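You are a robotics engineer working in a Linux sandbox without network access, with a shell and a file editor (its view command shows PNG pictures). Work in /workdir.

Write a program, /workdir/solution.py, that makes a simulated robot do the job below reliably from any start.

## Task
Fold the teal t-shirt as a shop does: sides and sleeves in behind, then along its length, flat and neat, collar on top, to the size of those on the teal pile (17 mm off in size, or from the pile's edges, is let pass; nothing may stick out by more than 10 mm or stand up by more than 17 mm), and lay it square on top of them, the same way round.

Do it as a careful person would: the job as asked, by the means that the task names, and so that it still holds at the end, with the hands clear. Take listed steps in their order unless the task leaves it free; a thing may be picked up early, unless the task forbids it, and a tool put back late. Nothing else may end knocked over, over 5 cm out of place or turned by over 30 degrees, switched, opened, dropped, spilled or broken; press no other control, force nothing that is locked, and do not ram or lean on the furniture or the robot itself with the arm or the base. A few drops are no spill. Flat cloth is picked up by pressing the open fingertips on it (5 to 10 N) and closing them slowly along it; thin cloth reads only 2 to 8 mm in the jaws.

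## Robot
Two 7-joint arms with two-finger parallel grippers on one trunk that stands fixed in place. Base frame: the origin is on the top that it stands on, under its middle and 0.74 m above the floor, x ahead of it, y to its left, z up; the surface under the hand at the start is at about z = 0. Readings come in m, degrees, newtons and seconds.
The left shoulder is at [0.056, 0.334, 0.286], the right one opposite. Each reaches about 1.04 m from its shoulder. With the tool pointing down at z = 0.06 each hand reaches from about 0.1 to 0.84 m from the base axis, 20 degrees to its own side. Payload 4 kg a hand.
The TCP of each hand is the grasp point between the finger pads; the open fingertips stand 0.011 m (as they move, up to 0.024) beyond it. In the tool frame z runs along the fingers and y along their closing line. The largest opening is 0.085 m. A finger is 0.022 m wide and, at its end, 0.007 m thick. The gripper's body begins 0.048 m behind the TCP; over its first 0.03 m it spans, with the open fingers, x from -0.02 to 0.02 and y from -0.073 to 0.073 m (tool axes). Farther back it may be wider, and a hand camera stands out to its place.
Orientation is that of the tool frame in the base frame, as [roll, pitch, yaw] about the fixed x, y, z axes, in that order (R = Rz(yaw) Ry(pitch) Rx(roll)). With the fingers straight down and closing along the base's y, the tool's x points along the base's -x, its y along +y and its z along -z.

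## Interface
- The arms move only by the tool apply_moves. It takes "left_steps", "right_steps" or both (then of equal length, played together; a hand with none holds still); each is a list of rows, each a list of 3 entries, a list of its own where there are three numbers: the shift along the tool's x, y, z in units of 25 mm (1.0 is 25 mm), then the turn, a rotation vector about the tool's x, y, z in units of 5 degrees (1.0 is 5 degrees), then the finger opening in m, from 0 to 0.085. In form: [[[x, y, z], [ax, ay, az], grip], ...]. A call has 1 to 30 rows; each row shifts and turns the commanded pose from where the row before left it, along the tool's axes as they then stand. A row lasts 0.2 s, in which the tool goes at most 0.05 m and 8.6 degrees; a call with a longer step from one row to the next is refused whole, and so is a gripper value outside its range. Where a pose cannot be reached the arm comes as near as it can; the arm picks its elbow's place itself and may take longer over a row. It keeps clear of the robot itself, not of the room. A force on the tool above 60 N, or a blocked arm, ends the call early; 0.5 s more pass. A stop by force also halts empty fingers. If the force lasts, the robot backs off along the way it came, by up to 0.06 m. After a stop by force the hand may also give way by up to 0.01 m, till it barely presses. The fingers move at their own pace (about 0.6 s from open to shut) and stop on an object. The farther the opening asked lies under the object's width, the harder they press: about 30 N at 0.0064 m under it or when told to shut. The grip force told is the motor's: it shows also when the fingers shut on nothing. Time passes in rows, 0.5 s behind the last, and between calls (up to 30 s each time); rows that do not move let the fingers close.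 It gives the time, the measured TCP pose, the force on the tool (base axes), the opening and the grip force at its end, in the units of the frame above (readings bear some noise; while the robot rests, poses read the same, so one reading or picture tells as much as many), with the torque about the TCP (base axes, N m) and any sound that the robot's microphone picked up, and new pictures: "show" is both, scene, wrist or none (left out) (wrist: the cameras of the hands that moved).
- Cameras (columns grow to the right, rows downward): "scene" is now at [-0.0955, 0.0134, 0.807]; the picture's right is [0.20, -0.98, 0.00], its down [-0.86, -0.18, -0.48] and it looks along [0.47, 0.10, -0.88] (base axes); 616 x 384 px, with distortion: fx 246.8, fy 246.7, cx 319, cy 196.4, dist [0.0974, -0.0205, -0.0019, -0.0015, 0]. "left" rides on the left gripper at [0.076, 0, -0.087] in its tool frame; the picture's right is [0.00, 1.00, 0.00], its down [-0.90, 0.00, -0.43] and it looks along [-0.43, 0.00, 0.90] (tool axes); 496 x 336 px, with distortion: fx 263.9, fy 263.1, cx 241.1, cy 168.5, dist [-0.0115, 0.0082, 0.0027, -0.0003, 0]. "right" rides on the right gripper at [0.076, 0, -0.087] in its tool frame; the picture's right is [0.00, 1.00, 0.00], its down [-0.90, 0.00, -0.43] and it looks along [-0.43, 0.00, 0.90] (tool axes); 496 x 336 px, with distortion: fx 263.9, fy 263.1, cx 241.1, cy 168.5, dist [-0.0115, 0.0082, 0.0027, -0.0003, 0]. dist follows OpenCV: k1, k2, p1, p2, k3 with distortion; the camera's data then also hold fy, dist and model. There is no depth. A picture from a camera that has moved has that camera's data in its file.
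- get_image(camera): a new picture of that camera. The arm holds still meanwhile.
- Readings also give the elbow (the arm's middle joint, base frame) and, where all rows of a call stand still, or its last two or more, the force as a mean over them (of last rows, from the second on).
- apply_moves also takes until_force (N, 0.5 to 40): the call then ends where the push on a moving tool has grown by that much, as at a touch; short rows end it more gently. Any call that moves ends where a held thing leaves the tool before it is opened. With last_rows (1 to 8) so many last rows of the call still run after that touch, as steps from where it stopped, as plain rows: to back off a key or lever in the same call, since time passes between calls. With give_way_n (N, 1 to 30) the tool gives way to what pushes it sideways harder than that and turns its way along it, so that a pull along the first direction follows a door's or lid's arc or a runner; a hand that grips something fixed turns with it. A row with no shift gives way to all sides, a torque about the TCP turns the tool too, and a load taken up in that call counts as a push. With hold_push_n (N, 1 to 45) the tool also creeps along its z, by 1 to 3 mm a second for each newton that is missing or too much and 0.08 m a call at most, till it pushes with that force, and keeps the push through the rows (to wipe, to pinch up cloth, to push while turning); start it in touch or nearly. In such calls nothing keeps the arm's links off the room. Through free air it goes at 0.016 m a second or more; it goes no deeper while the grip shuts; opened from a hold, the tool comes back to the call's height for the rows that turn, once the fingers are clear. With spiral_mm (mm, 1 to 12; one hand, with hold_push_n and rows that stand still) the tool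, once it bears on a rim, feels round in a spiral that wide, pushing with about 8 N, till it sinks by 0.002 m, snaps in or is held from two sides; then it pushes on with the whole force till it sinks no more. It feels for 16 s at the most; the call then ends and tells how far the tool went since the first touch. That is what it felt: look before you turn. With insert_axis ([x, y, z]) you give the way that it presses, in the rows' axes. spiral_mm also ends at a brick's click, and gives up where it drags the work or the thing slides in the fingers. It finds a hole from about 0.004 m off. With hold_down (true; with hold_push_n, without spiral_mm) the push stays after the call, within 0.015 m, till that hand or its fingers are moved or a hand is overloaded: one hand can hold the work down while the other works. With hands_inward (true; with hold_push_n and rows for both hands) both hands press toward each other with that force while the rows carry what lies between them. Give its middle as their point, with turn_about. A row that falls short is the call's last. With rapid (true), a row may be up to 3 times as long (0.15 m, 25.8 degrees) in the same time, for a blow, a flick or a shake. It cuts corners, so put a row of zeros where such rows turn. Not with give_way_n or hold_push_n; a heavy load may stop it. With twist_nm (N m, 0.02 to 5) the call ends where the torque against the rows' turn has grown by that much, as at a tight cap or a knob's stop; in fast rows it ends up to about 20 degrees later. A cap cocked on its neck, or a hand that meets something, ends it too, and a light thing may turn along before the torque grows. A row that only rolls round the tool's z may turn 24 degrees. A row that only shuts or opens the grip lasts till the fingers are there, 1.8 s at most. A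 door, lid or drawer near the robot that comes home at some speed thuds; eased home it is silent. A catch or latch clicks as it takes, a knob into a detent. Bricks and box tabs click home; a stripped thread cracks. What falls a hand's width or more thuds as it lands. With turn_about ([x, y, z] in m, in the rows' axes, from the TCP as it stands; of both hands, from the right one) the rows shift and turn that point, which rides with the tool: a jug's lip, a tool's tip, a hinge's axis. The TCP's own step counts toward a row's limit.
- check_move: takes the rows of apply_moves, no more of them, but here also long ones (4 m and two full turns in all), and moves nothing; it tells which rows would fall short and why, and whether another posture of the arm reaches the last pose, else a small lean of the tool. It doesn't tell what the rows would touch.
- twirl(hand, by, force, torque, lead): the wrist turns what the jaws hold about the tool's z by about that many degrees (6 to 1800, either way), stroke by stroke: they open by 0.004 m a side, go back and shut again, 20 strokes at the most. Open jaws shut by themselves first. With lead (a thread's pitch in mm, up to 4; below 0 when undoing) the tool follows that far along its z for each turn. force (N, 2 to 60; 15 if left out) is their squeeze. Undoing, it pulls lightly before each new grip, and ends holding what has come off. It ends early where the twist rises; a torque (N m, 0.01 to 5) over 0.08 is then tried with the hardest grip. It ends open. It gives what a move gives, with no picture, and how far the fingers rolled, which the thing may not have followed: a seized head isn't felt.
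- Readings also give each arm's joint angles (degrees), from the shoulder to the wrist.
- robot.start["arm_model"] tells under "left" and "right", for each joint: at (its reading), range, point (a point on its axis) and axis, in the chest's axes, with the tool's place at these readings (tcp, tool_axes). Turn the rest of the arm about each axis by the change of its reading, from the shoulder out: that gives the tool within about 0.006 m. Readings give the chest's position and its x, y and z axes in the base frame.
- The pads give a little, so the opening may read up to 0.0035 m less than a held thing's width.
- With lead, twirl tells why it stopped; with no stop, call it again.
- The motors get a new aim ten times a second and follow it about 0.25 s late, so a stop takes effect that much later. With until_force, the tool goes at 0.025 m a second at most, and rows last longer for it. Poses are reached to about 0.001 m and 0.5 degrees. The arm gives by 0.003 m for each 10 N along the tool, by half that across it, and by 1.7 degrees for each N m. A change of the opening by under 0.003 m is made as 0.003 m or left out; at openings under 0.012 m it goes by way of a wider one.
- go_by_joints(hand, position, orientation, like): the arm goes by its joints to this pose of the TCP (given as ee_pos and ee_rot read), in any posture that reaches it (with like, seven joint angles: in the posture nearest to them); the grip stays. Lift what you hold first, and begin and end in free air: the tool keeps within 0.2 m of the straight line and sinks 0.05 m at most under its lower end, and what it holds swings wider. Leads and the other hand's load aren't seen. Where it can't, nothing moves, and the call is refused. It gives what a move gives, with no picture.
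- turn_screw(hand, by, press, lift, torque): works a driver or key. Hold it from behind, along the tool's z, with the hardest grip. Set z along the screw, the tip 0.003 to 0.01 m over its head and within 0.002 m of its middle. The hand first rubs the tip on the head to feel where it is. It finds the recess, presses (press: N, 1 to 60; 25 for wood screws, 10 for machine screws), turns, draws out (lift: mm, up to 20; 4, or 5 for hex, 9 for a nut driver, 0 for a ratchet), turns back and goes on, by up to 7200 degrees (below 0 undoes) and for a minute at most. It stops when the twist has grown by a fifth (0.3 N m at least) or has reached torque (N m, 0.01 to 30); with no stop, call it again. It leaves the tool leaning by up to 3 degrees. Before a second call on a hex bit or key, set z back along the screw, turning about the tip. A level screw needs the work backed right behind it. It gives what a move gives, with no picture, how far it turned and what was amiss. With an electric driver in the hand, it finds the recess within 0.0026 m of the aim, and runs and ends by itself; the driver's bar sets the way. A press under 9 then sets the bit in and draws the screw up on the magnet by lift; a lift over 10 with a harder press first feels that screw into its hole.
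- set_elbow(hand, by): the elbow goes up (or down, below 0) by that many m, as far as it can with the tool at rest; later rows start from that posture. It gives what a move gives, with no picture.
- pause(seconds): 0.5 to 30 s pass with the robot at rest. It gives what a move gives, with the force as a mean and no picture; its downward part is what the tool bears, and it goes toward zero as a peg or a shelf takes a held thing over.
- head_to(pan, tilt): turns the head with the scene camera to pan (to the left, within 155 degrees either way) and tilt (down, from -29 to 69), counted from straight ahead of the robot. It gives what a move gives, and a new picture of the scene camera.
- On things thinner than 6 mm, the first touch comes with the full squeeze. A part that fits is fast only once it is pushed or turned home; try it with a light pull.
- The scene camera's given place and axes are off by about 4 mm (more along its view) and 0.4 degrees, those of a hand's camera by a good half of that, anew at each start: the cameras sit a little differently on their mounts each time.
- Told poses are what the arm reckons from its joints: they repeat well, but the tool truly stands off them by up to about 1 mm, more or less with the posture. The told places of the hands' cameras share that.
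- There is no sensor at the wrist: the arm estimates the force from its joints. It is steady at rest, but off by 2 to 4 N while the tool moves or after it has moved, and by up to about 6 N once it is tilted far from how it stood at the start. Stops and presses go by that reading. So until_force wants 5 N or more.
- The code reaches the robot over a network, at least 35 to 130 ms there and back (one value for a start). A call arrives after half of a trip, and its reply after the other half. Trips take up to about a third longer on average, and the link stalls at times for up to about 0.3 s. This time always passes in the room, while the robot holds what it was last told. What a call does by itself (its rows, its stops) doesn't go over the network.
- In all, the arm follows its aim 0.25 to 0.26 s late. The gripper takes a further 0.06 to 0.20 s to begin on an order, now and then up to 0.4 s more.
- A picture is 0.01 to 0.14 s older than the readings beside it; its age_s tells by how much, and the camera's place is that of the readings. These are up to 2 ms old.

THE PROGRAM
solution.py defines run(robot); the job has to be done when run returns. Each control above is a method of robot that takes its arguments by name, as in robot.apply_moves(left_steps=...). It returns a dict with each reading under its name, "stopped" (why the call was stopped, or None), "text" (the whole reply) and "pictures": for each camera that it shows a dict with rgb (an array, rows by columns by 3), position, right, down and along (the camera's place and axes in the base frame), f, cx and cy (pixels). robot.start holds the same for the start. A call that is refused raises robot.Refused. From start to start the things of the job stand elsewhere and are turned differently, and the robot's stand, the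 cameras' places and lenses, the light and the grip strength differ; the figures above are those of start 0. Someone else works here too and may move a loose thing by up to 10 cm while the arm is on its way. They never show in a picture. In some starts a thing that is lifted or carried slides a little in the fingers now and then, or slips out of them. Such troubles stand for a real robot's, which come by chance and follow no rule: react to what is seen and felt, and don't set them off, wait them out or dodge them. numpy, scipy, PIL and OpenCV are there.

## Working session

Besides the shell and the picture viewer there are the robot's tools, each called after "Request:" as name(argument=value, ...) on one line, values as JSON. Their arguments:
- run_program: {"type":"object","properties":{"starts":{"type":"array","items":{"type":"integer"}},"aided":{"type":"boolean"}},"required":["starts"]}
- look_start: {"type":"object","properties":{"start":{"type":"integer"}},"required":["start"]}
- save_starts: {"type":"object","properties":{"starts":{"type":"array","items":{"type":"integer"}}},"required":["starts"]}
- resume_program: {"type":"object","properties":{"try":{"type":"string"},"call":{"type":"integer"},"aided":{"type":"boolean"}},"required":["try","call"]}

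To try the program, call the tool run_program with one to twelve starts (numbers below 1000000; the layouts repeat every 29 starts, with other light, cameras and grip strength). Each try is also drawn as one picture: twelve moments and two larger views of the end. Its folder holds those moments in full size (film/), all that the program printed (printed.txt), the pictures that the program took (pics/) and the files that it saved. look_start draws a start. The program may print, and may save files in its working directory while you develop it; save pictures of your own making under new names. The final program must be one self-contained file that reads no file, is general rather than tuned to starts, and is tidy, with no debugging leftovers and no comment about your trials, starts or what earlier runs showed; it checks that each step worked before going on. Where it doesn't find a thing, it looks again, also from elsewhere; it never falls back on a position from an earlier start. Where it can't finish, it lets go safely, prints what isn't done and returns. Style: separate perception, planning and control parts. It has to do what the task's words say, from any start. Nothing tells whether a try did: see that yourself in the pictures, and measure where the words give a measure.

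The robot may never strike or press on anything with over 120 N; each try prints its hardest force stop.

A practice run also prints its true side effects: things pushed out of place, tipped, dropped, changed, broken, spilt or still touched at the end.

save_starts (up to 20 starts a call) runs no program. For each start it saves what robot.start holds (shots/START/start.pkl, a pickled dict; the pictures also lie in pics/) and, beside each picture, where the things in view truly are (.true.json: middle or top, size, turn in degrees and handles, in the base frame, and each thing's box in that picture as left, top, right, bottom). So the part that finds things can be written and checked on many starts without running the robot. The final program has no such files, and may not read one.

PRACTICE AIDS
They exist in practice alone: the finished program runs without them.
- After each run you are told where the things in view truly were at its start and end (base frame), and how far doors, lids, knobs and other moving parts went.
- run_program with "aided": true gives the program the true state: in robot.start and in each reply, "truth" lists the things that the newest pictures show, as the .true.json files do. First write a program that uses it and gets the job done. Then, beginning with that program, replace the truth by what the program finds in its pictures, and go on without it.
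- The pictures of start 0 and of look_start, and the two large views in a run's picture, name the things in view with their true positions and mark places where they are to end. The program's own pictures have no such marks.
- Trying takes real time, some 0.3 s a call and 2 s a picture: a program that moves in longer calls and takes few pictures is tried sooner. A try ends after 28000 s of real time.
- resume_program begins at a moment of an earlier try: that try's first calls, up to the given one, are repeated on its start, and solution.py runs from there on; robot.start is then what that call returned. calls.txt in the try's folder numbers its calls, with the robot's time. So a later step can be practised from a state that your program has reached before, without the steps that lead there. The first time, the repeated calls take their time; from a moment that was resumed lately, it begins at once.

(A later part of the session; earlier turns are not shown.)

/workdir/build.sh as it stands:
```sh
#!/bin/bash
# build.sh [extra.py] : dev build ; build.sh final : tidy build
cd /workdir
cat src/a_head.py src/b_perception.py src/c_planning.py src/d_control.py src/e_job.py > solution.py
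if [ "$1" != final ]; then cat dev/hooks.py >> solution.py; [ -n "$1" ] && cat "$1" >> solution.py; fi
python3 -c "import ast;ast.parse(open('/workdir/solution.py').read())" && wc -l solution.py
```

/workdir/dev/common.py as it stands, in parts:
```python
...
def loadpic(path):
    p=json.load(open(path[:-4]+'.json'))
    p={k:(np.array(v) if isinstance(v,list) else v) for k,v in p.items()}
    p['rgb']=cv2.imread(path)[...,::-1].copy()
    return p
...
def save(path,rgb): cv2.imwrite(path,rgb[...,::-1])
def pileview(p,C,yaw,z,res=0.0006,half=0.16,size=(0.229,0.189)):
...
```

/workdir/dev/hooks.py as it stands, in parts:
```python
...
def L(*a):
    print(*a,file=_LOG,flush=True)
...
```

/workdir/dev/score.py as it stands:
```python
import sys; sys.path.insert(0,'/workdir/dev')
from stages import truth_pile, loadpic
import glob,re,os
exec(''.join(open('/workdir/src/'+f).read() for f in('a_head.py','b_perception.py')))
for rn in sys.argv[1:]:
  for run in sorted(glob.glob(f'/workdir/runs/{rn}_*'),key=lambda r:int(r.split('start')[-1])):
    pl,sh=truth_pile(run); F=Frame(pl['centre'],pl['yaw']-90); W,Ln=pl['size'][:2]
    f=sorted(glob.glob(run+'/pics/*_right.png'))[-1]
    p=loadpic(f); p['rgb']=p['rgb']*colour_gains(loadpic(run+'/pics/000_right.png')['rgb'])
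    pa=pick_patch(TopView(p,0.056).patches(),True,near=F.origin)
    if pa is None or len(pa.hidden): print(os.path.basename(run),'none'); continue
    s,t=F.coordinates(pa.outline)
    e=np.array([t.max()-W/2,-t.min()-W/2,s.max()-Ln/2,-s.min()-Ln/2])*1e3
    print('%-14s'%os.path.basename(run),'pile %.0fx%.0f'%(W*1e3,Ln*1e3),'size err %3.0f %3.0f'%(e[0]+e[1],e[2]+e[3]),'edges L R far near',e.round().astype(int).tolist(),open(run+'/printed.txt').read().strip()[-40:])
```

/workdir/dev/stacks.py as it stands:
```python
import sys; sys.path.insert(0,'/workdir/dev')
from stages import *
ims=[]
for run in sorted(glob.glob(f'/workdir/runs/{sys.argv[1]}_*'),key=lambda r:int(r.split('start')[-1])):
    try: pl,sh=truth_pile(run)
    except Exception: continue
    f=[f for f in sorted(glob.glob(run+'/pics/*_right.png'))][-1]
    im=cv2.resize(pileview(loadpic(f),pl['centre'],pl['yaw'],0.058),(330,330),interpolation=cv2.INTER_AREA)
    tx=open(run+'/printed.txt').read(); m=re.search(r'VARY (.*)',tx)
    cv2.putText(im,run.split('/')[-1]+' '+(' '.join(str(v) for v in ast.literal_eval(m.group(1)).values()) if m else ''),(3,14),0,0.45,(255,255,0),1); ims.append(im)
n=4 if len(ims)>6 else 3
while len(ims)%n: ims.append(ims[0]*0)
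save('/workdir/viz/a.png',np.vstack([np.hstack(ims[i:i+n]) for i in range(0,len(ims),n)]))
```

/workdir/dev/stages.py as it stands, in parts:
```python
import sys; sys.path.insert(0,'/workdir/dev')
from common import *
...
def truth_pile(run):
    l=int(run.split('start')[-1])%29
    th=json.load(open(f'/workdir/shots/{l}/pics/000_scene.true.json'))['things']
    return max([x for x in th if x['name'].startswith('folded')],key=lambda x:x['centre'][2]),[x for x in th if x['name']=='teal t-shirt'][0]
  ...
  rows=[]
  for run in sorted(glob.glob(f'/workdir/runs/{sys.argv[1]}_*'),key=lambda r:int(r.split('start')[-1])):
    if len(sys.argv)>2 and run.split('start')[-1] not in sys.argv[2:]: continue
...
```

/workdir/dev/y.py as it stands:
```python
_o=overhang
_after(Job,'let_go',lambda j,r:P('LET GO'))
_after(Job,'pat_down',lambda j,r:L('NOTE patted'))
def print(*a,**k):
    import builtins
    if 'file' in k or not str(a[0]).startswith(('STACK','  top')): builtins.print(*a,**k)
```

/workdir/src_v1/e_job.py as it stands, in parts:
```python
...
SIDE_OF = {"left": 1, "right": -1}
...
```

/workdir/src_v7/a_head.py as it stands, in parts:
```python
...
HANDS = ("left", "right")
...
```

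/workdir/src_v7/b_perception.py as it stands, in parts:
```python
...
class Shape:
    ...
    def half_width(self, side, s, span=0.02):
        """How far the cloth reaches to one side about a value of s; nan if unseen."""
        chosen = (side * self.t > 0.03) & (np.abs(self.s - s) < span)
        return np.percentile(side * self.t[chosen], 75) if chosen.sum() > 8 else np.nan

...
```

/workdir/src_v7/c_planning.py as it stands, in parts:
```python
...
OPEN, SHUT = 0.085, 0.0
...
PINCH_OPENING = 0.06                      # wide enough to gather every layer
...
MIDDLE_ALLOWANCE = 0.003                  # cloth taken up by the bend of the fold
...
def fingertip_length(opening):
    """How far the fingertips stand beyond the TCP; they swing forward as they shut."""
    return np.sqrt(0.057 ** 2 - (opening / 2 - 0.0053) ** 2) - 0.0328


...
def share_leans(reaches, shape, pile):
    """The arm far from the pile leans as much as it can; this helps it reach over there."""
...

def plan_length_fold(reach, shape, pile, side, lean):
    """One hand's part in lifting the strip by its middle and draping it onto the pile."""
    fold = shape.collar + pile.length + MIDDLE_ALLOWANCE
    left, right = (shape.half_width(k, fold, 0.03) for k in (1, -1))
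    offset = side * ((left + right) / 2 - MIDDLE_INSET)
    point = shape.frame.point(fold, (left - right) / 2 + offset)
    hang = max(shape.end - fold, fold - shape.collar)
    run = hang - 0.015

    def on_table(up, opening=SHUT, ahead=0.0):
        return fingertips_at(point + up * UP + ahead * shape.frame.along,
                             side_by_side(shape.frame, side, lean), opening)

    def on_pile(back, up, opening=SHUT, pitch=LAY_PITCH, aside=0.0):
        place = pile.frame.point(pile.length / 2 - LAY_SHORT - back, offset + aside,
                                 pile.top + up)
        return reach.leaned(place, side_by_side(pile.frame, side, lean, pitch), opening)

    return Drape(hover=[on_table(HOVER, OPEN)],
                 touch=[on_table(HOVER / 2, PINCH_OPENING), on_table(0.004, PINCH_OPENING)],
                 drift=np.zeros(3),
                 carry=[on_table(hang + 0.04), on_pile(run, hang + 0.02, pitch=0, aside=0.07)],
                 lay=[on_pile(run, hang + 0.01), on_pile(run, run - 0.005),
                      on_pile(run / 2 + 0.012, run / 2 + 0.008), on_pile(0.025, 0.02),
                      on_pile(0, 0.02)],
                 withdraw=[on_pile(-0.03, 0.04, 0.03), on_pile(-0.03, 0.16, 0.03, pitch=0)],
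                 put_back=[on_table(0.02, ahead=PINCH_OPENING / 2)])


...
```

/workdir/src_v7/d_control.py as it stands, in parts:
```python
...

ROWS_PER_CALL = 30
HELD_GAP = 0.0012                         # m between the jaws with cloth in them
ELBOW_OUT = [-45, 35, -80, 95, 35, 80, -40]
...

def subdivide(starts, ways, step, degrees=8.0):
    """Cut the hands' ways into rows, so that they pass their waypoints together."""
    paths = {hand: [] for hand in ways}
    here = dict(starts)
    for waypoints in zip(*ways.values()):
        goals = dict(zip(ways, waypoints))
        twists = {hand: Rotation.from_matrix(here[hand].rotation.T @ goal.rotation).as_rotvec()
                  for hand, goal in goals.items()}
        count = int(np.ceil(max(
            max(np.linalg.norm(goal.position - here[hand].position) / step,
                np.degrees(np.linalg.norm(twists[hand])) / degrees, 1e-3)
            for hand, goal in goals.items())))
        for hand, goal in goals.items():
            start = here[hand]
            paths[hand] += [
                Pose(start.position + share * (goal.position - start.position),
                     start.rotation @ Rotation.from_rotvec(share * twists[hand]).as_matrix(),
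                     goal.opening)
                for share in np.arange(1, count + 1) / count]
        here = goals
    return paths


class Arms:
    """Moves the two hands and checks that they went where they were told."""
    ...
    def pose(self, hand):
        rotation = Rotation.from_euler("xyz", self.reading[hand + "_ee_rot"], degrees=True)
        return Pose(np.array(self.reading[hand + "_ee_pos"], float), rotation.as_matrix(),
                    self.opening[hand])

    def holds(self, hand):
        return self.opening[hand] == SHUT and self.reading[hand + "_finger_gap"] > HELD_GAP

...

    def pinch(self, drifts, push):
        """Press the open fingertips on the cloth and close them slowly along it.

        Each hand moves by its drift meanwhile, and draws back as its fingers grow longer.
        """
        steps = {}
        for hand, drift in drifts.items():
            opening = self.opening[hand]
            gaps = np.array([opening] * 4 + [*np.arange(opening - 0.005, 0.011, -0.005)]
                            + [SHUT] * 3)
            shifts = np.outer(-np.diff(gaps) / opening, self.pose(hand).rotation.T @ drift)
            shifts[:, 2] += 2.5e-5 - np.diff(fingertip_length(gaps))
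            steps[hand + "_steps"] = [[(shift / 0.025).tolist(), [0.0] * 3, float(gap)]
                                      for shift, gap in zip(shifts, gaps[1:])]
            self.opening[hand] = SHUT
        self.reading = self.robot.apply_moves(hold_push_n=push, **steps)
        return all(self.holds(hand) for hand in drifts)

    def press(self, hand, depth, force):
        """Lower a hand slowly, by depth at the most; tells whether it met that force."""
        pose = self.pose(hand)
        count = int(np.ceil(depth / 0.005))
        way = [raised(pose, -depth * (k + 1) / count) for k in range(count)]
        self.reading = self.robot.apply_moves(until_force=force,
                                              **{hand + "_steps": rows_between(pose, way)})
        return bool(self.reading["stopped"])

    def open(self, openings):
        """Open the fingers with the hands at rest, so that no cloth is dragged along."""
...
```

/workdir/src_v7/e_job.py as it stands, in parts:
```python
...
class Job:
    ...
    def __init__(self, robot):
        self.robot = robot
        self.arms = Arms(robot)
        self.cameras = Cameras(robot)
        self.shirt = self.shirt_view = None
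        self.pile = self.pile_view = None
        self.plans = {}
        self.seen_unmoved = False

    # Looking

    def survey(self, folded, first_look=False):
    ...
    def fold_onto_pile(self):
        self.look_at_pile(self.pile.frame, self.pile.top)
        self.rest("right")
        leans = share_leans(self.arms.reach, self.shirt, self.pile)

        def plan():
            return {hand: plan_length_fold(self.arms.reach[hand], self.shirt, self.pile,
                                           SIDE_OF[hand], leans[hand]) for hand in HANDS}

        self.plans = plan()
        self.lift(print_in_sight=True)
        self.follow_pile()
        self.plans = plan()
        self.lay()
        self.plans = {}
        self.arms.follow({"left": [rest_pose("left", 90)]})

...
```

```bash
cd /workdir && python3 dev/score.py 055; python3 dev/prof.py 055; python3 dev/stacks.py 055; ls runs/055_start25113/pics | grep png; cut -c1-150 runs/055_start25113/calls.txt | head -60
```

```text
055_start348   pile 189x229 size err   8   3 edges L R far near [-1, 8, 3, 0] The shirt lies folded on the pile.
055_start349   pile 189x229 size err  10   0 edges L R far near [2, 8, 2, -1] The shirt lies folded on the pile.
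055_start350   pile 189x229 size err   5  -2 edges L R far near [0, 5, -1, -1] The shirt lies folded on the pile.
055_start351   pile 189x229 size err -10   1 edges L R far near [-7, -3, 8, -8] The shirt lies folded on the pile.
055_start352   pile 189x229 size err   4   0 edges L R far near [5, 0, -1, 1] The shirt lies folded on the pile.
055_start4107  pile 189x229 size err   4  -3 edges L R far near [-4, 8, 1, -4] The shirt lies folded on the pile.
055_start25113 pile 189x229 size err   1  18 edges L R far near [3, -2, 10, 8] s 251 x 192 mm): square it with the pile
055_start77020 pile 189x229 size err   3   0 edges L R far near [3, 1, -1, 1] The shirt lies folded on the pile.
055_start310555 pile 189x229 size err   4  -0 edges L R far near [3, 1, 4, -5] The shirt lies folded on the pile.
055_start901234 pile 189x229 size err  14   0 edges L R far near [3, 11, 2, -2] The shirt lies folded on the pile.
055_start348   L  94  94  93  92  89  86  85 R 104 103 101  96  91  89  89 far 112 117 114 near 113 115 yaw  1.3 off  -3 top - 
055_start349   L  94  97  96  93  89  86  82 R 101 102 101 100  96  96  97 far 113 115 111 near 113 113 yaw -1.3 off  -4 top - 
055_start350   L  94  94  94  91  89  86  84 R  98  99  97  94  89  86  86 far 110 114 112 near 113 111 yaw  0.6 off  -1 top - 
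055_start351   L  87  88  88  88  87  85  85 R  91  91  90  87  84  82  80 far 117 122 120 near 105 107 yaw  1.6 off   0 top - 
055_start352   L  96  97  95  93  90  87  83 R  91  92  91  87  84  82  83 far 110 113 111 near 110 107 yaw -0.4 off   2 top - 
055_start4107  L  87  91  90  89  86  83  83 R  99 103 101  98  98  96  93 far 113 116 116 near 108 100 yaw  0.1 off  -6 top - 
055_start25113 L  98  97  95  91  89  88  87 R  90  92  91  88  85  84  84 far 119 124 122 near 119 122 yaw -0.5 off   2 top - 
055_start77020 L  97  98  97  96  93  89  87 R  95  96  93  89  86  82  81 far 111 114 112 near 115 116 yaw  0.8 off   2 top - 
055_start310555 L  93  95  93  90  86  83  79 R  93  93  93  90  87  84  84 far 112 117 118 near 102 103 yaw -0.8 off  -0 top - 
055_start901234 L  96  97  95  93  88  85  82 R 106 106 104 101  96  93  92 far 114 117 116 near 113 113 yaw  0.1 off  -4 top - 
mean [94, 95, 94, 92, 88, 86, 84, 97, 98, 96, 93, 90, 88, 87, 113, 117, 115, 111, 111, 0, -1]
sd   [3.6, 3.1, 2.7, 2.2, 1.8, 1.7, 2.5, 5.2, 5.2, 5.1, 5.2, 5.1, 5.4, 5.3, 2.7, 3.4, 3.7, 4.7, 6.3, 0.9, 2.8]
000_left.png
000_right.png
000_scene.png
006_right.png
013_right.png
016_right.png
021_left.png
022_right.png
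036_right.png
042_left.png
043_right.png
056_right.png
059_right.png
063_left.png
064_right.png
075_right.png
078_right.png
081_left.png
082_right.png
088_left.png
089_right.png
096_right.png
155_right.png
1 9.4 s go_by_joints
2 19.4 s go_by_joints
3 22.1 s apply_moves
4 22.1 s get_image
5 24.9 s apply_moves
6 29.8 s apply_moves
7 31.0 s apply_moves
8 32.7 s apply_moves
9 32.7 s get_image
10 38.0 s apply_moves
11 38.0 s get_image
12 41.8 s apply_moves
13 45.1 s apply_moves
14 48.8 s apply_moves
15 48.9 s get_image
16 49.0 s get_image
17 50.5 s apply_moves
18 54.1 s apply_moves
19 57.5 s apply_moves
20 61.6 s apply_moves
21 62.7 s apply_moves
22 65.4 s apply_moves
23 68.4 s apply_moves
24 71.0 s apply_moves
25 73.3 s apply_moves
26 73.4 s get_image
27 76.3 s apply_moves
28 79.3 s apply_moves
29 83.4 s apply_moves
30 83.4 s get_image
31 83.6 s get_image
32 85.9 s apply_moves
33 89.5 s apply_moves
34 91.6 s apply_moves
35 95.1 s apply_moves
36 96.2 s apply_moves
37 98.8 s apply_moves
38 102.1 s apply_moves
39 104.0 s apply_moves
40 106.1 s apply_moves
41 106.2 s get_image
42 109.1 s apply_moves
43 109.1 s get_image
44 111.7 s apply_moves
45 115.6 s apply_moves
46 115.6 s get_image
47 115.7 s get_image
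48 117.6 s apply_moves
49 119.9 s apply_moves
50 125.0 s apply_moves
51 126.9 s apply_moves
52 127.7 s apply_moves
53 132.2 s apply_moves
54 135.3 s apply_moves
55 137.4 s apply_moves
56 137.5 s get_image
57 141.4 s apply_moves
58 141.4 s get_image
59 144.0 s apply_moves
60 148.0 s apply_moves
```

View /workdir/viz/a.png

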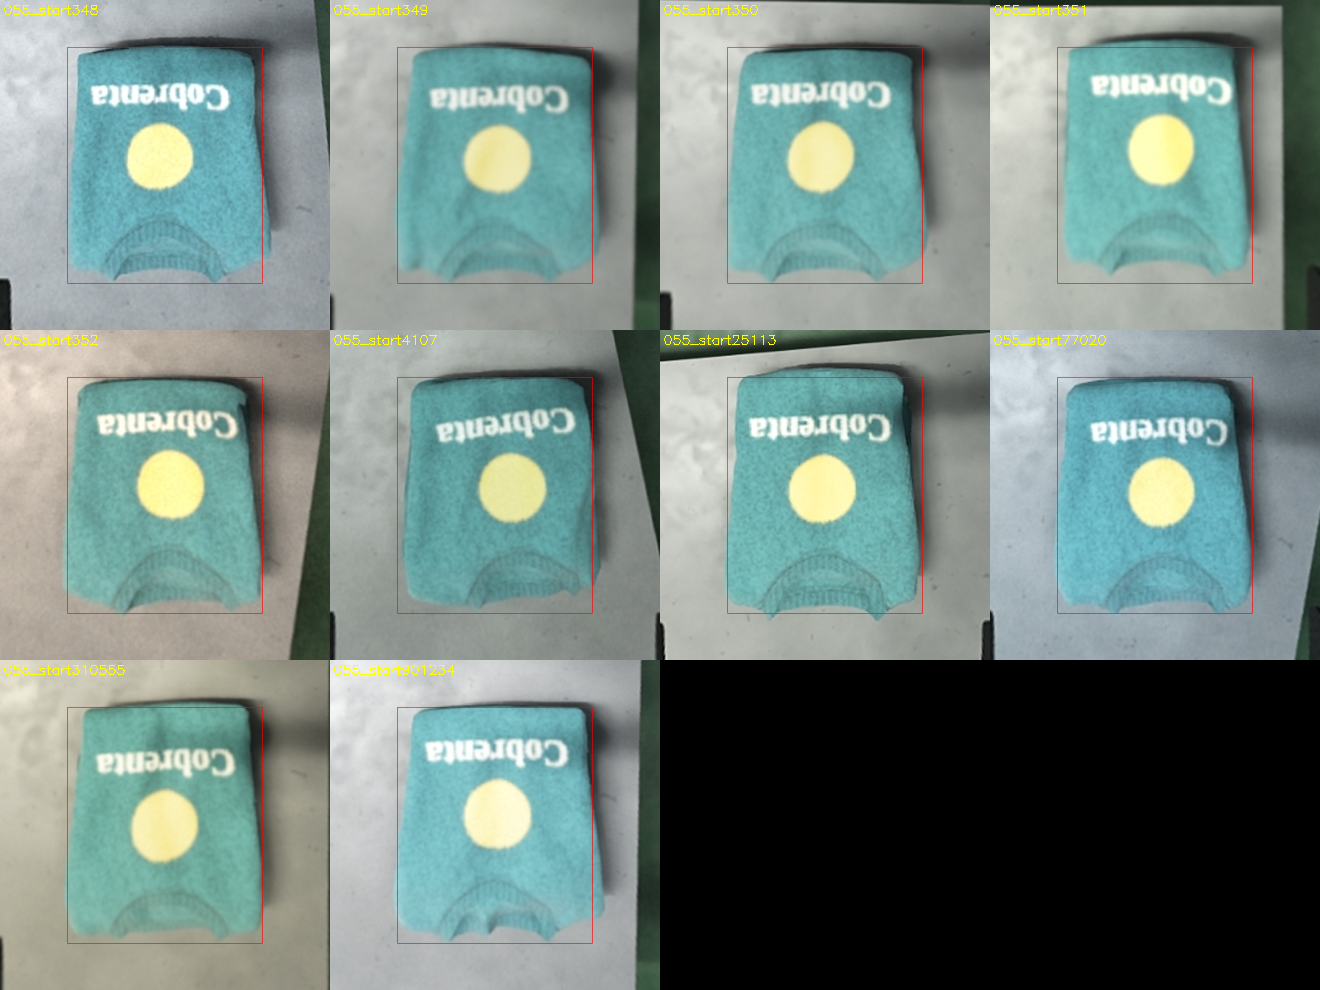

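```bash
cd /workdir && python3 - <<'E'
import cv2,numpy as np,json
d='runs/055_start25113/'
fs=['056_right','059_right','063_left','064_right','075_right','078_right','081_left','082_right','088_left','089_right','096_right','155_right']
ims=[]
for f in fs:
    im=cv2.resize(cv2.imread(d+'pics/'+f+'.png'),(400,271)); cv2.putText(im,f,(3,14),0,0.5,(0,255,255),1); ims.append(im)
cv2.imwrite('viz/b.png',np.vstack([np.hstack(ims[i:i+4]) for i in(0,4,8)]))
E
sed -n 48,75p runs/055_start25113/calls.txt; ls runs/055_start25113/film
```

```text
48 117.6 s apply_moves
49 119.9 s apply_moves
50 125.0 s apply_moves
51 126.9 s apply_moves
52 127.7 s apply_moves
53 132.2 s apply_moves
54 135.3 s apply_moves
55 137.4 s apply_moves
56 137.5 s get_image
57 141.4 s apply_moves
58 141.4 s get_image
59 144.0 s apply_moves
60 148.0 s apply_moves
61 148.1 s get_image
62 148.2 s get_image
63 150.1 s apply_moves
64 154.8 s apply_moves
65 159.4 s apply_moves
66 159.4 s get_image
67 159.6 s get_image
68 165.1 s apply_moves
69 166.3 s apply_moves
70 168.4 s apply_moves
71 173.6 s apply_moves
72 176.5 s apply_moves
73 176.6 s get_image
74 179.3 s apply_moves
75 181.2 s apply_moves
00_0s.png
01_25s.png
02_45s.png
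03_63s.png
04_83s.png
05_102s.png
06_116s.png
07_141s.png
08_168s.png
09_200s.png
10_236s.png
11_273s.png
```

View /workdir/viz/b.png

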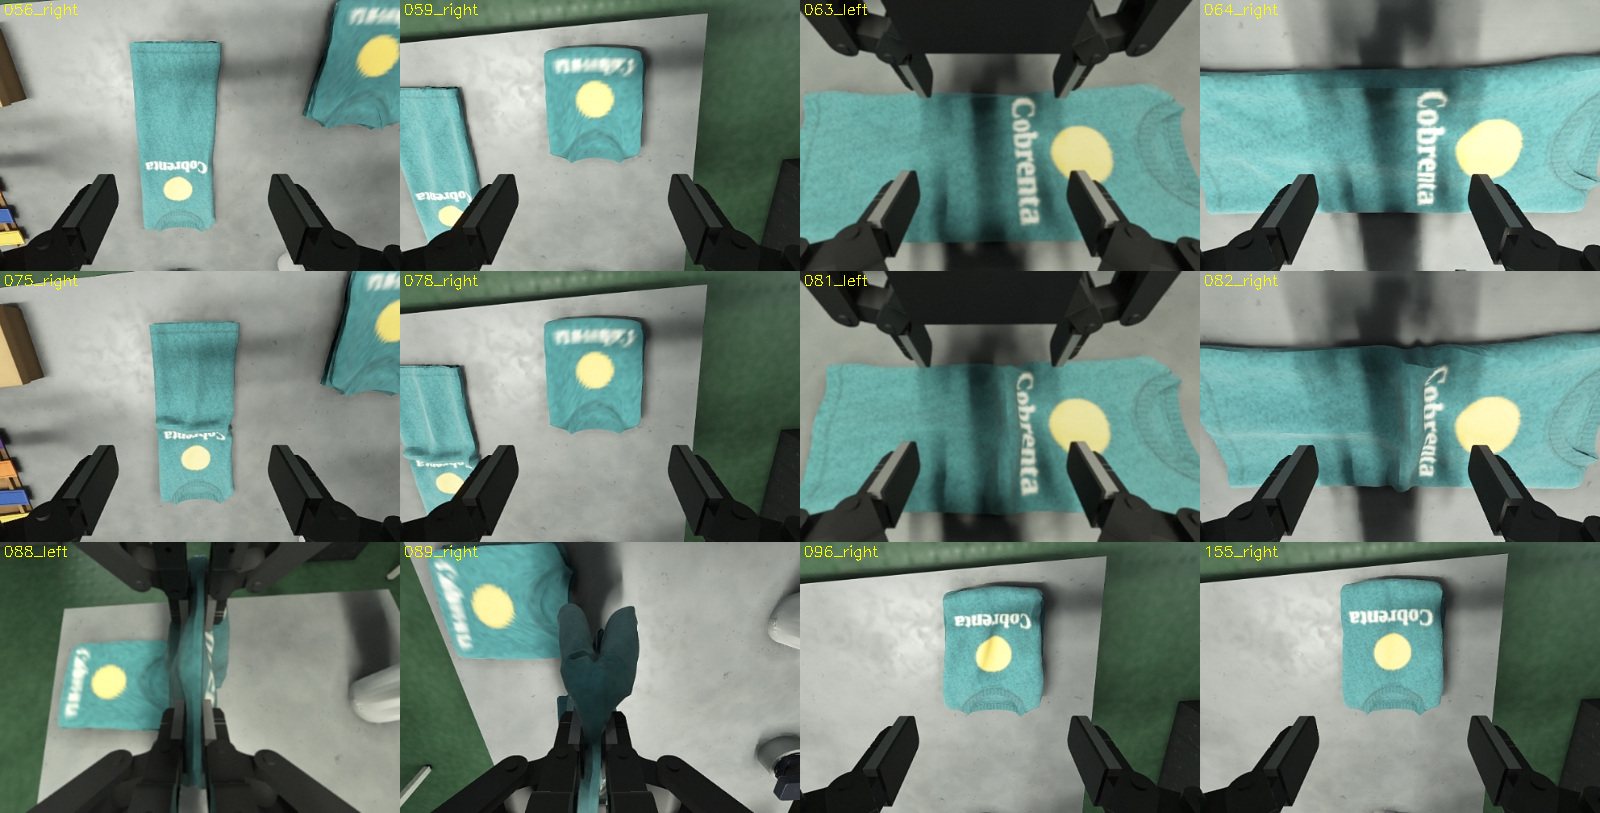

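```bash
cd /workdir && ./build.sh dev/y.py; sed -n 46,56p runs/055_start77020/calls.txt; for r in runs/05[345]_*; do echo -n "$(basename $r) "; awk 'NR==18||NR==33||NR==49{printf "%.1f ", $2-p} {p=$2}' $r/calls.txt; echo; done | column -c 200
```

```text
1059 solution.py
46 114.1 s get_image
47 114.2 s get_image
48 116.1 s apply_moves
49 126.1 s apply_moves
50 131.2 s apply_moves
51 131.3 s get_image
52 131.4 s get_image
53 137.6 s apply_moves
54 138.6 s apply_moves
55 141.5 s apply_moves
56 145.4 s apply_movesbash: column: command not found
```

Request:
run_program(starts=[25113], aided=true)

```text
start 25113: the program ran to its end; ended at 241 s after 109 calls; force stops 0; side effects: none; picture: runs/056_start25113/film.png
truly, at the start (base frame, m): teal t-shirt middle [0.403, -0.05, 0.002], its own corners (two of the hem, then the upper outer ends) [[0.623, -0.231, 0.002], [0.645, 0.101, 0.002], [0.305, 0.21, 0.003], [0.272, -0.294, 0.003]], the middle of its top edge [0.2, -0.036, 0.002], 100% lying open; folded teal t-shirt middle [0.564, -0.399, 0.031], turned 85.0 degrees; folded teal t-shirt middle [0.554, -0.398, 0.01], turned 82.0 degrees; dye lot cards box middle [0.615, 0.335, 0.03], turned -90.0 degrees; purple shade leaf middle [0.436, 0.445, 0.016], turned -91.0 degrees; orange shade leaf middle [0.362, 0.445, 0.016], turned -89.0 degrees; leaf rest middle [0.325, 0.445, 0.007], turned -90.0 degrees
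truly, at the end (base frame, m): teal t-shirt middle [0.563, -0.401, 0.053], its own corners (two of the hem, then the upper outer ends) [[0.473, -0.409, 0.046], [0.465, -0.353, 0.046], [0.506, -0.428, 0.059], [0.507, -0.34, 0.061]], the middle of its top edge [0.451, -0.396, 0.042], 27% lying open; purple shade leaf middle [0.436, 0.445, 0.016], turned -91.0 degrees; orange shade leaf middle [0.362, 0.445, 0.016], turned -89.0 degrees; leaf rest middle [0.325, 0.445, 0.007], turned -90.0 degrees; folded teal t-shirt middle [0.565, -0.399, 0.031], turned 85.0 degrees; dye lot cards box middle [0.615, 0.335, 0.03], turned -90.0 degrees; blue shade leaf middle [0.288, 0.445, 0.016], turned -93.0 degrees; folded teal t-shirt middle [0.554, -0.398, 0.01], turned 82.0 degrees; yellow shade leaf middle [0.214, 0.445, 0.016], turned -88.0 degrees; back cover middle [0.41, 0.68, 0.036], turned -90.0 degrees; leaflet middle [0.609, 0.68, 0.133], turned -90.0 degrees; cover rest middle [0.41, 0.68, 0.007], turned -90.0 degrees; binding jig middle [0.305, 0.68, 0.032], turned -90.0 degrees
The shirt lies folded on the pile.
```

```bash
cd /workdir && cat > solution.py <<'E'
def run(robot):
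    print(robot.start['text'][:2500])
    print('STOP', robot.start['stopped'])
E
for r in runs/05[345]_*; do echo -n "$(basename $r) "; awk 'NR==18||NR==33||NR==49{printf "%.1f ", $2-p} {p=$2}' $r/calls.txt; echo; done
```

```text
053_start324 3.7 4.1 9.0 
053_start325 3.6 3.5 8.4 
053_start326 3.5 3.6 8.6 
053_start327 3.6 3.6 8.9 
053_start328 3.6 3.6 4.2 
053_start329 3.6 3.5 9.7 
053_start330 3.6 3.5 8.4 
053_start331 3.6 3.6 8.4 
053_start332 3.6 3.7 8.4 
053_start333 3.6 3.6 9.8 
053_start334 3.5 3.6 9.7 
053_start335 3.5 3.5 8.6 
054_start336 3.6 3.5 8.6 
054_start337 3.5 3.5 9.7 
054_start338 3.5 4.0 9.7 
054_start339 3.6 3.6 9.2 
054_start340 3.6 3.7 9.0 
054_start341 3.5 3.6 8.6 
054_start342 3.7 4.1 8.4 
054_start343 3.5 3.6 9.7 
054_start344 3.6 3.6 8.6 
054_start345 3.6 3.7 8.4 
054_start346 3.5 3.6 4.6 
054_start347 3.5 4.0 9.9 
055_start25113 3.6 3.6 2.3 
055_start310555 3.6 3.6 8.4 
055_start348 3.6 3.6 9.5 
055_start349 3.5 3.6 8.4 
055_start350 3.5 3.6 9.7 
055_start351 3.5 4.0 9.7 
055_start352 3.6 3.6 10.2 
055_start4107 3.6 3.6 9.5 
055_start77020 3.6 3.6 10.0 
055_start901234 3.6 3.6 8.4 
```

Request:
resume_program(try="055_start25113", call=49)

```text
start 25113: the program ran to its end; ended at 120 s after 0 calls; force stops 0; side effects: wash tee is still touched; picture: runs/057_start25113/film.png
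truly, at the start (base frame, m): teal t-shirt middle [0.403, -0.05, 0.002], its own corners (two of the hem, then the upper outer ends) [[0.623, -0.231, 0.002], [0.645, 0.101, 0.002], [0.305, 0.21, 0.003], [0.272, -0.294, 0.003]], the middle of its top edge [0.2, -0.036, 0.002], 100% lying open; folded teal t-shirt middle [0.564, -0.399, 0.031], turned 85.0 degrees; folded teal t-shirt middle [0.554, -0.398, 0.01], turned 82.0 degrees; dye lot cards box middle [0.615, 0.335, 0.03], turned -90.0 degrees; purple shade leaf middle [0.436, 0.445, 0.016], turned -91.0 degrees; orange shade leaf middle [0.362, 0.445, 0.016], turned -89.0 degrees; leaf rest middle [0.325, 0.445, 0.007], turned -90.0 degrees
truly, at the end (base frame, m): teal t-shirt middle [0.407, -0.044, 0.007], its own corners (two of the hem, then the upper outer ends) [[0.623, -0.074, 0.002], [0.617, -0.059, 0.002], [0.29, -0.104, 0.002], [0.313, 0.034, 0.005]], the middle of its top edge [0.221, -0.03, 0.002], 44% lying open; folded teal t-shirt middle [0.564, -0.399, 0.031], turned 85.0 degrees; folded teal t-shirt middle [0.554, -0.398, 0.01], turned 82.0 degrees; dye lot cards box middle [0.615, 0.335, 0.03], turned -90.0 degrees; purple shade leaf middle [0.436, 0.445, 0.016], turned -91.0 degrees; orange shade leaf middle [0.362, 0.445, 0.016], turned -89.0 degrees
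t: 119.9
left_ee_pos: [0.4267, 0.0042, 0.0283]
left_ee_rot: [-179.6, -45.5, -95.9]
left_ft_force: [1.5, 0.8, 3.9]
left_torque: [0.06, 0.05, -0.14]
left_finger_gap: 0.0335
left_gripper_force: 0.5
left_joint angles: [-25.0, 79.5, -68.0, 113.8, 71.3, 21.5, 23.1]
left_elbow: [0.4299, 0.513, 0.369]
right_ee_pos: [0.419, -0.0718, 0.0277]
right_ee_rot: [-180.0, 0.0, -95.6]
right_ft_force: [-0.1, 0.6, 1.6]
right_torque: [-0.19, 0.0, 0.06]
right_finger_gap: 0.0353
right_gripper_force: 1.0
right_joint angles: [19.9, 43.8, -23.5, 106.4, 28.2, 35.6, -156.4]
right_elbow: [0.334, -0.237, 0.5911]
left joints allow a turn about the tool's z of: [160.0, -330.0]
right joints allow a turn about the tool's z of: [100.0, -360.0]
chest position: [0.0001, -0.0002, 0.2858]
chest axes: [[1.0, 0.0, 0.0001], [0.0, 1.0, 0.0], [-0.0001, 0.0, 1.0]]
head pan, tilt: [16.3, 58.3]
stopped in row 8 (right hand): the held thing left the tool; the commanded pose is now the measured one
STOP stopped in row 8 (right hand): the held thing left the tool; the commanded pose is now the measured one
```

```bash
cd /workdir && cat > dev/zoom.py <<'E'
import sys; sys.path.insert(0,'/workdir/dev')
from stages import *
ims=[]
for r in sys.argv[1:]:
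    run='/workdir/runs/'+r
    pl,sh=truth_pile(run)
    f=sorted(glob.glob(run+'/pics/*_right.png'))[-1]
    im=cv2.resize(pileview(loadpic(f),pl['centre'],pl['yaw'],0.058),(500,500),interpolation=cv2.INTER_CUBIC).astype(np.float32)
    g=im[...,1]; m=np.median(g[180:320,130:370]); hp=g-cv2.GaussianBlur(g,(0,0),8)
    im=np.clip(im*150/m+hp[...,None]*1.5,0,255).astype(np.uint8)
    cv2.putText(im,r,(3,14),0,0.5,(255,255,0),1); ims.append(im)
while len(ims)%3: ims.append(ims[0]*0)
save('/workdir/viz/a.png',np.vstack([np.hstack(ims[i:i+3]) for i in range(0,len(ims),3)]))
E
python3 dev/zoom.py 054_start338 054_start345 055_start348 055_start901234 055_start4107 054_start343; grep -h PILE runs/052_*/log.txt | awk 'NR%3==0'
```

```text
PILE [ 0.3691 -0.4001  0.    ] 2.5 0.225 x 0.187 top 0.043
PILE [ 0.563  -0.3986  0.    ] -4.7 0.228 x 0.190 top 0.041
PILE [ 0.3691 -0.4407  0.    ] 13.3 0.224 x 0.187 top 0.042
PILE [ 0.486  -0.3658  0.    ] -14.8 0.231 x 0.191 top 0.041
PILE [ 0.5653 -0.4014  0.    ] -4.7 0.227 x 0.188 top 0.042
PILE [ 0.5328 -0.3315  0.    ] -4.1 0.229 x 0.190 top 0.042
PILE [ 0.5027 -0.3397  0.    ] 1.1 0.228 x 0.189 top 0.043
PILE [ 0.5189 -0.3471  0.    ] 8.9 0.229 x 0.191 top 0.042
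PILE [ 0.5273 -0.3264  0.    ] -4.5 0.231 x 0.191 top 0.040
PILE [ 0.5047 -0.3375  0.    ] 1.1 0.226 x 0.188 top 0.041
PILE [ 0.2941 -0.3046  0.    ] 5.4 0.226 x 0.189 top 0.040
PILE [ 0.5735 -0.4868  0.    ] 4.3 0.229 x 0.191 top 0.042
```

View /workdir/viz/a.png

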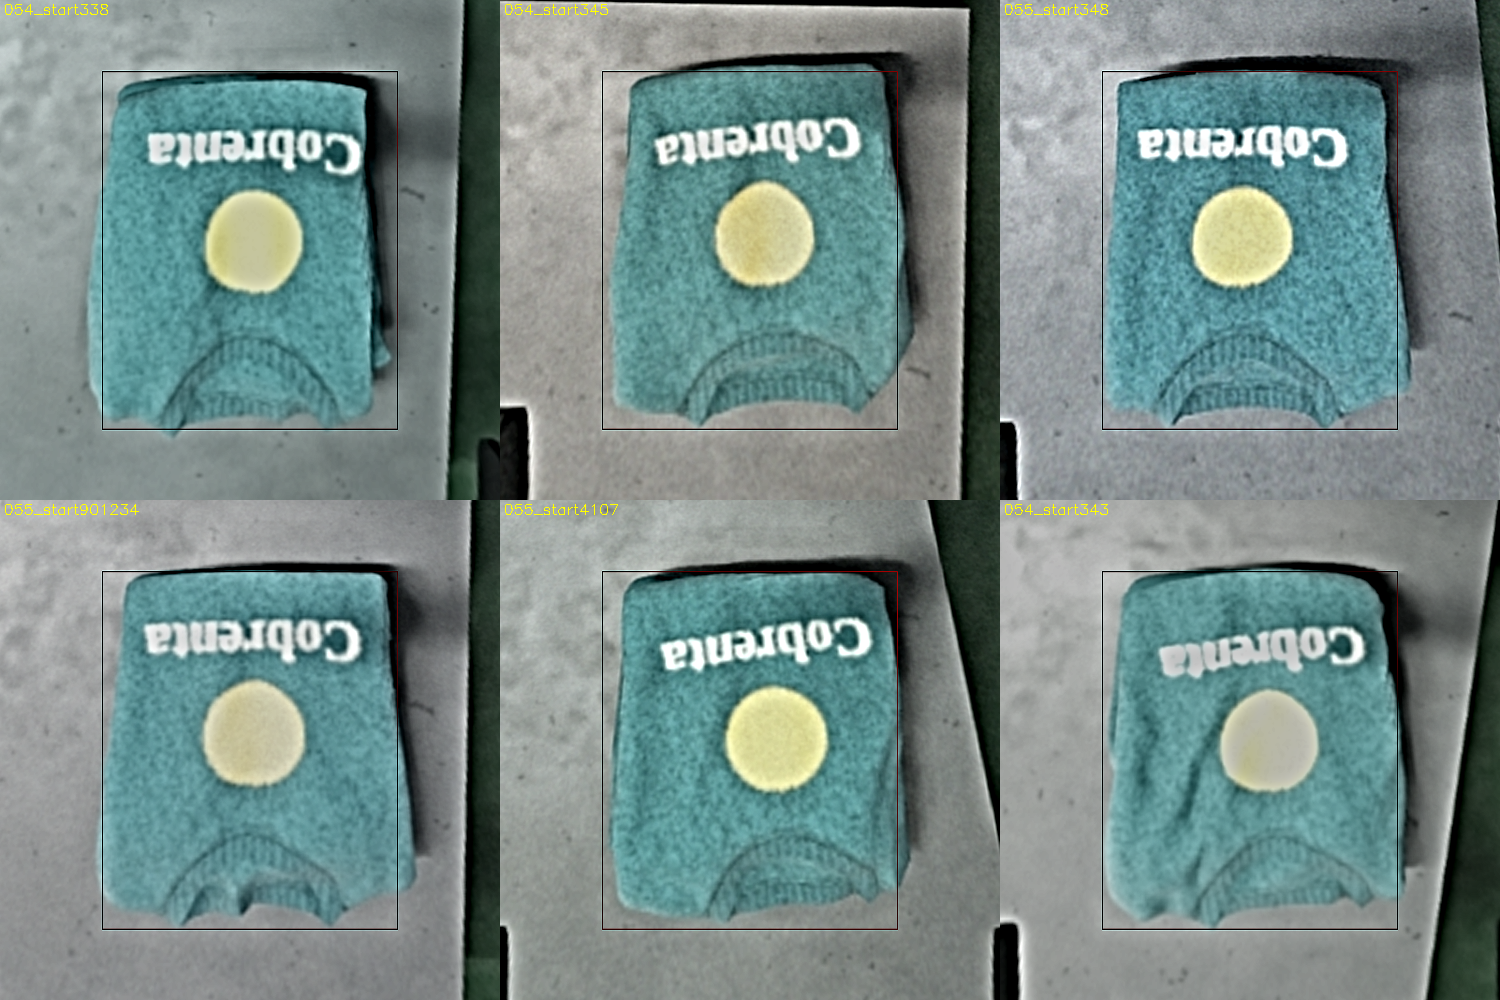

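```bash
cd /workdir && grep -h 'pinch' runs/05[0126]_*/log.txt | grep -o 'stop=.*' | sort | uniq -c; grep -l 'left the tool' runs/*/log.txt | wc -l; grep -h 'left the tool' runs/0[3-5]*/log.txt | grep '^#' | cut -c1-170 | tail -20; python3 - <<'E'
p='src/d_control.py'
s=open(p).read()
old=s[s.index("    def pinch(self, drifts, push):"):s.index("    def press(self, hand, depth, force):")]
new='''    def pinch(self, drifts, push):
        """Press the open fingertips on the cloth and close them slowly along it.

        The robot stops when the cloth loses touch with the pads; the closing then goes on.
        """
        gap = PINCH_OPENING
        for _ in range(PINCH_CALLS):
            steps = {hand + "_steps": closing_rows(gap, self.pose(hand).rotation.T @ drift)
                     for hand, drift in drifts.items()}
            self.reading = self.robot.apply_moves(hold_push_n=push, **steps)
            if not self.reading["stopped"]:
                self.opening.update(dict.fromkeys(drifts, SHUT))
                return all(self.holds(hand) for hand in drifts)
            gap = max(SHUT, min(self.reading[hand + "_finger_gap"] for hand in drifts))
        return False

'''
s=s.replace(old,new)
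s=s.replace('''def subdivide(starts''','''def closing_rows(opening, drift):
    """Rows that shut the fingers slowly. Over a whole pinch the hand moves by the drift,
    given in its own axes; it also draws back as its fingers grow longer."""
    gaps = np.array([opening] * 4 + [*np.arange(opening - 0.005, 0.011, -0.005)] + [SHUT] * 3)
    shifts = np.outer(-np.diff(gaps) / PINCH_OPENING, drift)
    shifts[:, 2] += 2.5e-5 - np.diff(fingertip_length(gaps))
    return [[(shift / 0.025).tolist(), [0.0] * 3, float(gap)]
            for shift, gap in zip(shifts, gaps[1:])]


def subdivide(starts''')
s=s.replace("ROWS_PER_CALL = 30\n","ROWS_PER_CALL, PINCH_CALLS = 30, 4\n")
open(p,'w').write(s)

p='src/c_planning.py'
s=open(p).read()
old=s[s.index("def plan_length_fold("):s.index("    left, right = (shape.half_width(k, fold, 0.03)")]
new='''def plan_length_fold(reach, shape, pile, side, lean, ridge):
    """One hand's part in lifting the strip by its middle and draping it onto the pile.

    Ridge is the length of cloth that a failed pinch has left gathered about the fold.
    """
    fold = shape.collar + pile.length + MIDDLE_ALLOWANCE - ridge / 2
'''
s=s.replace(old,new)
s=s.replace("    hang = max(shape.end - fold, fold - shape.collar)\n","    hang = max(shape.end - fold, fold - shape.collar) + ridge / 2\n")
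open(p,'w').write(s)

p='src/e_job.py'
s=open(p).read()
s=s.replace('''        self.plans = {}
        self.seen_unmoved = False

''','''        self.plans = {}
        self.strip_length = 0.0
        self.seen_unmoved = False

''')
old='''        leans = share_leans(self.arms.reach, self.shirt, self.pile)

        def plan():
            return {hand: plan_length_fold(self.arms.reach[hand], self.shirt, self.pile,
                                           SIDE_OF[hand], leans[hand]) for hand in HANDS}
'''
new='''        leans = share_leans(self.arms.reach, self.shirt, self.pile)
        self.strip_length = max(self.strip_length, self.shirt.length)
        ridge = self.strip_length - self.shirt.length

        def plan():
            return {hand: plan_length_fold(self.arms.reach[hand], self.shirt, self.pile,
                                           SIDE_OF[hand], leans[hand], ridge) for hand in HANDS}
'''
assert old in s
s=s.replace(old,new)
open(p,'w').write(s)
E
diff -r src_v7 src | head -120; grep -n 'ahead' src_v*/c_planning.py | head; ls dev
```

```text
     67 stop=None
0
diff -r src_v7/c_planning.py src/c_planning.py
162,164c162,167
< def plan_length_fold(reach, shape, pile, side, lean):
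<     """One hand's part in lifting the strip by its middle and draping it onto the pile."""
<     fold = shape.collar + pile.length + MIDDLE_ALLOWANCE
---
> def plan_length_fold(reach, shape, pile, side, lean, ridge):
>     """One hand's part in lifting the strip by its middle and draping it onto the pile.
> 
>     Ridge is the length of cloth that a failed pinch has left gathered about the fold.
>     """
>     fold = shape.collar + pile.length + MIDDLE_ALLOWANCE - ridge / 2
168c171
<     hang = max(shape.end - fold, fold - shape.collar)
---
>     hang = max(shape.end - fold, fold - shape.collar) + ridge / 2
diff -r src_v7/d_control.py src/d_control.py
5c5
< ROWS_PER_CALL = 30
---
> ROWS_PER_CALL, PINCH_CALLS = 30, 4
19a20,29
> def closing_rows(opening, drift):
>     """Rows that shut the fingers slowly. Over a whole pinch the hand moves by the drift,
>     given in its own axes; it also draws back as its fingers grow longer."""
>     gaps = np.array([opening] * 4 + [*np.arange(opening - 0.005, 0.011, -0.005)] + [SHUT] * 3)
>     shifts = np.outer(-np.diff(gaps) / PINCH_OPENING, drift)
>     shifts[:, 2] += 2.5e-5 - np.diff(fingertip_length(gaps))
>     return [[(shift / 0.025).tolist(), [0.0] * 3, float(gap)]
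>             for shift, gap in zip(shifts, gaps[1:])]
> 
> 
89c99
<         Each hand moves by its drift meanwhile, and draws back as its fingers grow longer.
---
>         The robot stops when the cloth loses touch with the pads; the closing then goes on.
91,102c101,110
<         steps = {}
<         for hand, drift in drifts.items():
<             opening = self.opening[hand]
<             gaps = np.array([opening] * 4 + [*np.arange(opening - 0.005, 0.011, -0.005)]
<                             + [SHUT] * 3)
<             shifts = np.outer(-np.diff(gaps) / opening, self.pose(hand).rotation.T @ drift)
<             shifts[:, 2] += 2.5e-5 - np.diff(fingertip_length(gaps))
<             steps[hand + "_steps"] = [[(shift / 0.025).tolist(), [0.0] * 3, float(gap)]
<                                       for shift, gap in zip(shifts, gaps[1:])]
<             self.opening[hand] = SHUT
<         self.reading = self.robot.apply_moves(hold_push_n=push, **steps)
<         return all(self.holds(hand) for hand in drifts)
---
>         gap = PINCH_OPENING
>         for _ in range(PINCH_CALLS):
>             steps = {hand + "_steps": closing_rows(gap, self.pose(hand).rotation.T @ drift)
>                      for hand, drift in drifts.items()}
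>             self.reading = self.robot.apply_moves(hold_push_n=push, **steps)
>             if not self.reading["stopped"]:
>                 self.opening.update(dict.fromkeys(drifts, SHUT))
>                 return all(self.holds(hand) for hand in drifts)
>             gap = max(SHUT, min(self.reading[hand + "_finger_gap"] for hand in drifts))
>         return False
diff -r src_v7/e_job.py src/e_job.py
29a30
>         self.strip_length = 0.0
199a201,202
>         self.strip_length = max(self.strip_length, self.shirt.length)
>         ridge = self.strip_length - self.shirt.length
203c206
<                                            SIDE_OF[hand], leans[hand]) for hand in HANDS}
---
>                                            SIDE_OF[hand], leans[hand], ridge) for hand in HANDS}
src_v3/c_planning.py:170:    def on_table(up, opening=SHUT, ahead=0.0):
src_v3/c_planning.py:171:        return fingertips_at(point + up * UP + ahead * shape.frame.along,
src_v3/c_planning.py:188:                 put_back=[on_table(0.02, ahead=PINCH_OPENING / 2)])
src_v4/c_planning.py:170:    def on_table(up, opening=SHUT, ahead=0.0):
src_v4/c_planning.py:171:        return fingertips_at(point + up * UP + ahead * shape.frame.along,
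src_v4/c_planning.py:187:                 put_back=[on_table(0.02, ahead=PINCH_OPENING / 2)])
src_v5/c_planning.py:171:    def on_table(up, opening=SHUT, ahead=0.0):
src_v5/c_planning.py:172:        return fingertips_at(point + up * UP + ahead * shape.frame.along,
src_v5/c_planning.py:188:                 put_back=[on_table(0.02, ahead=PINCH_OPENING / 2)])
src_v6/c_planning.py:171:    def on_table(up, opening=SHUT, ahead=0.0):
apex.py
apx.py
b.py
body1.py
body2.py
casts.pkl
casts.py
common.py
contra.py
contra2.py
faults.py
final_042.py
final_050.py
final_053.py
folds.py
geo.py
hem.py
hem2.py
hm.py
hms.py
hooks.py
last.py
lg.sh
lib0.py
mkfold.py
mkres.py
mont.py
prof.py
r.py
reach.py
res.py
score.py
seq.py
sh.py
skew.py
st1.py
stacks.py
stages.py
t1.py
t2.py
t3.py
t4.py
tdeg.py
tgain.py
tint.py
tloc.py
tloc2.py
tp.py
tp2.py
tru.py
tstart.py
v17.py
x.py
y.py
zoom.py
```

```bash
cd /workdir && cat dev/y.py > dev/z.py && cat >> dev/z.py <<'E'
_M={'n':0}
def _VARY(k): return {'MODE':k%4,'CUT':(6,8,10,12)[(k//4)%4]}
_op=Arms.pinch
def _pinch(a,drifts,push):
    length=not np.any(list(drifts.values())[0])
    real=a.robot
    class R:
        first=True
        def __getattr__(s,k): return getattr(real,k)
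        def apply_moves(s,**kw):
            if R.first:
                R.first=False
                r=dict(real.apply_moves(**{k:(v[:CUT if MODE==0 else 8] if k.endswith('steps') else v) for k,v in kw.items()})); r['stopped']='cut'; return r
            if MODE==1: return a.reading
            return real.apply_moves(**kw)
    if MODE==0 or (MODE==1 and length and not _M['n']): a.robot=R()
    try: ok=_op(a,drifts,push)
    finally: a.robot=real
    L('NOTE pinch',ok,[a.reading[h+'_finger_gap'] for h in HANDS])
    if length and MODE and not _M['n']:
        _M['n']=1; return False
    return ok
Arms.pinch=_pinch
_opl=plan_length_fold
def plan_length_fold(reach,shape,pile,side,lean,ridge):
    d=_opl(reach,shape,pile,side,lean,ridge); L('NOTE ridge %.0f'%(ridge*1e3))
    if MODE==3: d=d._replace(put_back=[d.put_back[0]._replace(position=d.put_back[0].position-0.03*shape.frame.along)])
    return d
E
./build.sh dev/z.py; python3 - <<'E'
import pickle,glob
for s in range(0,60):
    try: d=pickle.load(open(f'/workdir/shots/{s}/start.pkl','rb'))
    except Exception: continue
    k=int(abs(d['left_ee_pos'][0])*1e4); print(s,k%4,(6,8,10,12)[(k//4)%4],end=' | ')
E
```

```text
1101 solution.py
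0 1 6 | 1 3 6 | 2 1 10 | 3 2 10 | 4 3 12 | 5 3 6 | 6 3 8 | 7 0 10 | 8 2 6 | 9 3 10 | 10 3 6 | 11 3 12 | 12 1 6 | 13 0 8 | 14 3 8 | 15 2 12 | 16 1 6 | 17 0 10 | 18 1 8 | 19 1 6 | 20 2 10 | 21 2 12 | 22 3 6 | 23 1 10 | 24 2 10 | 25 1 10 | 26 1 8 | 27 0 6 | 28 2 8 | 
```

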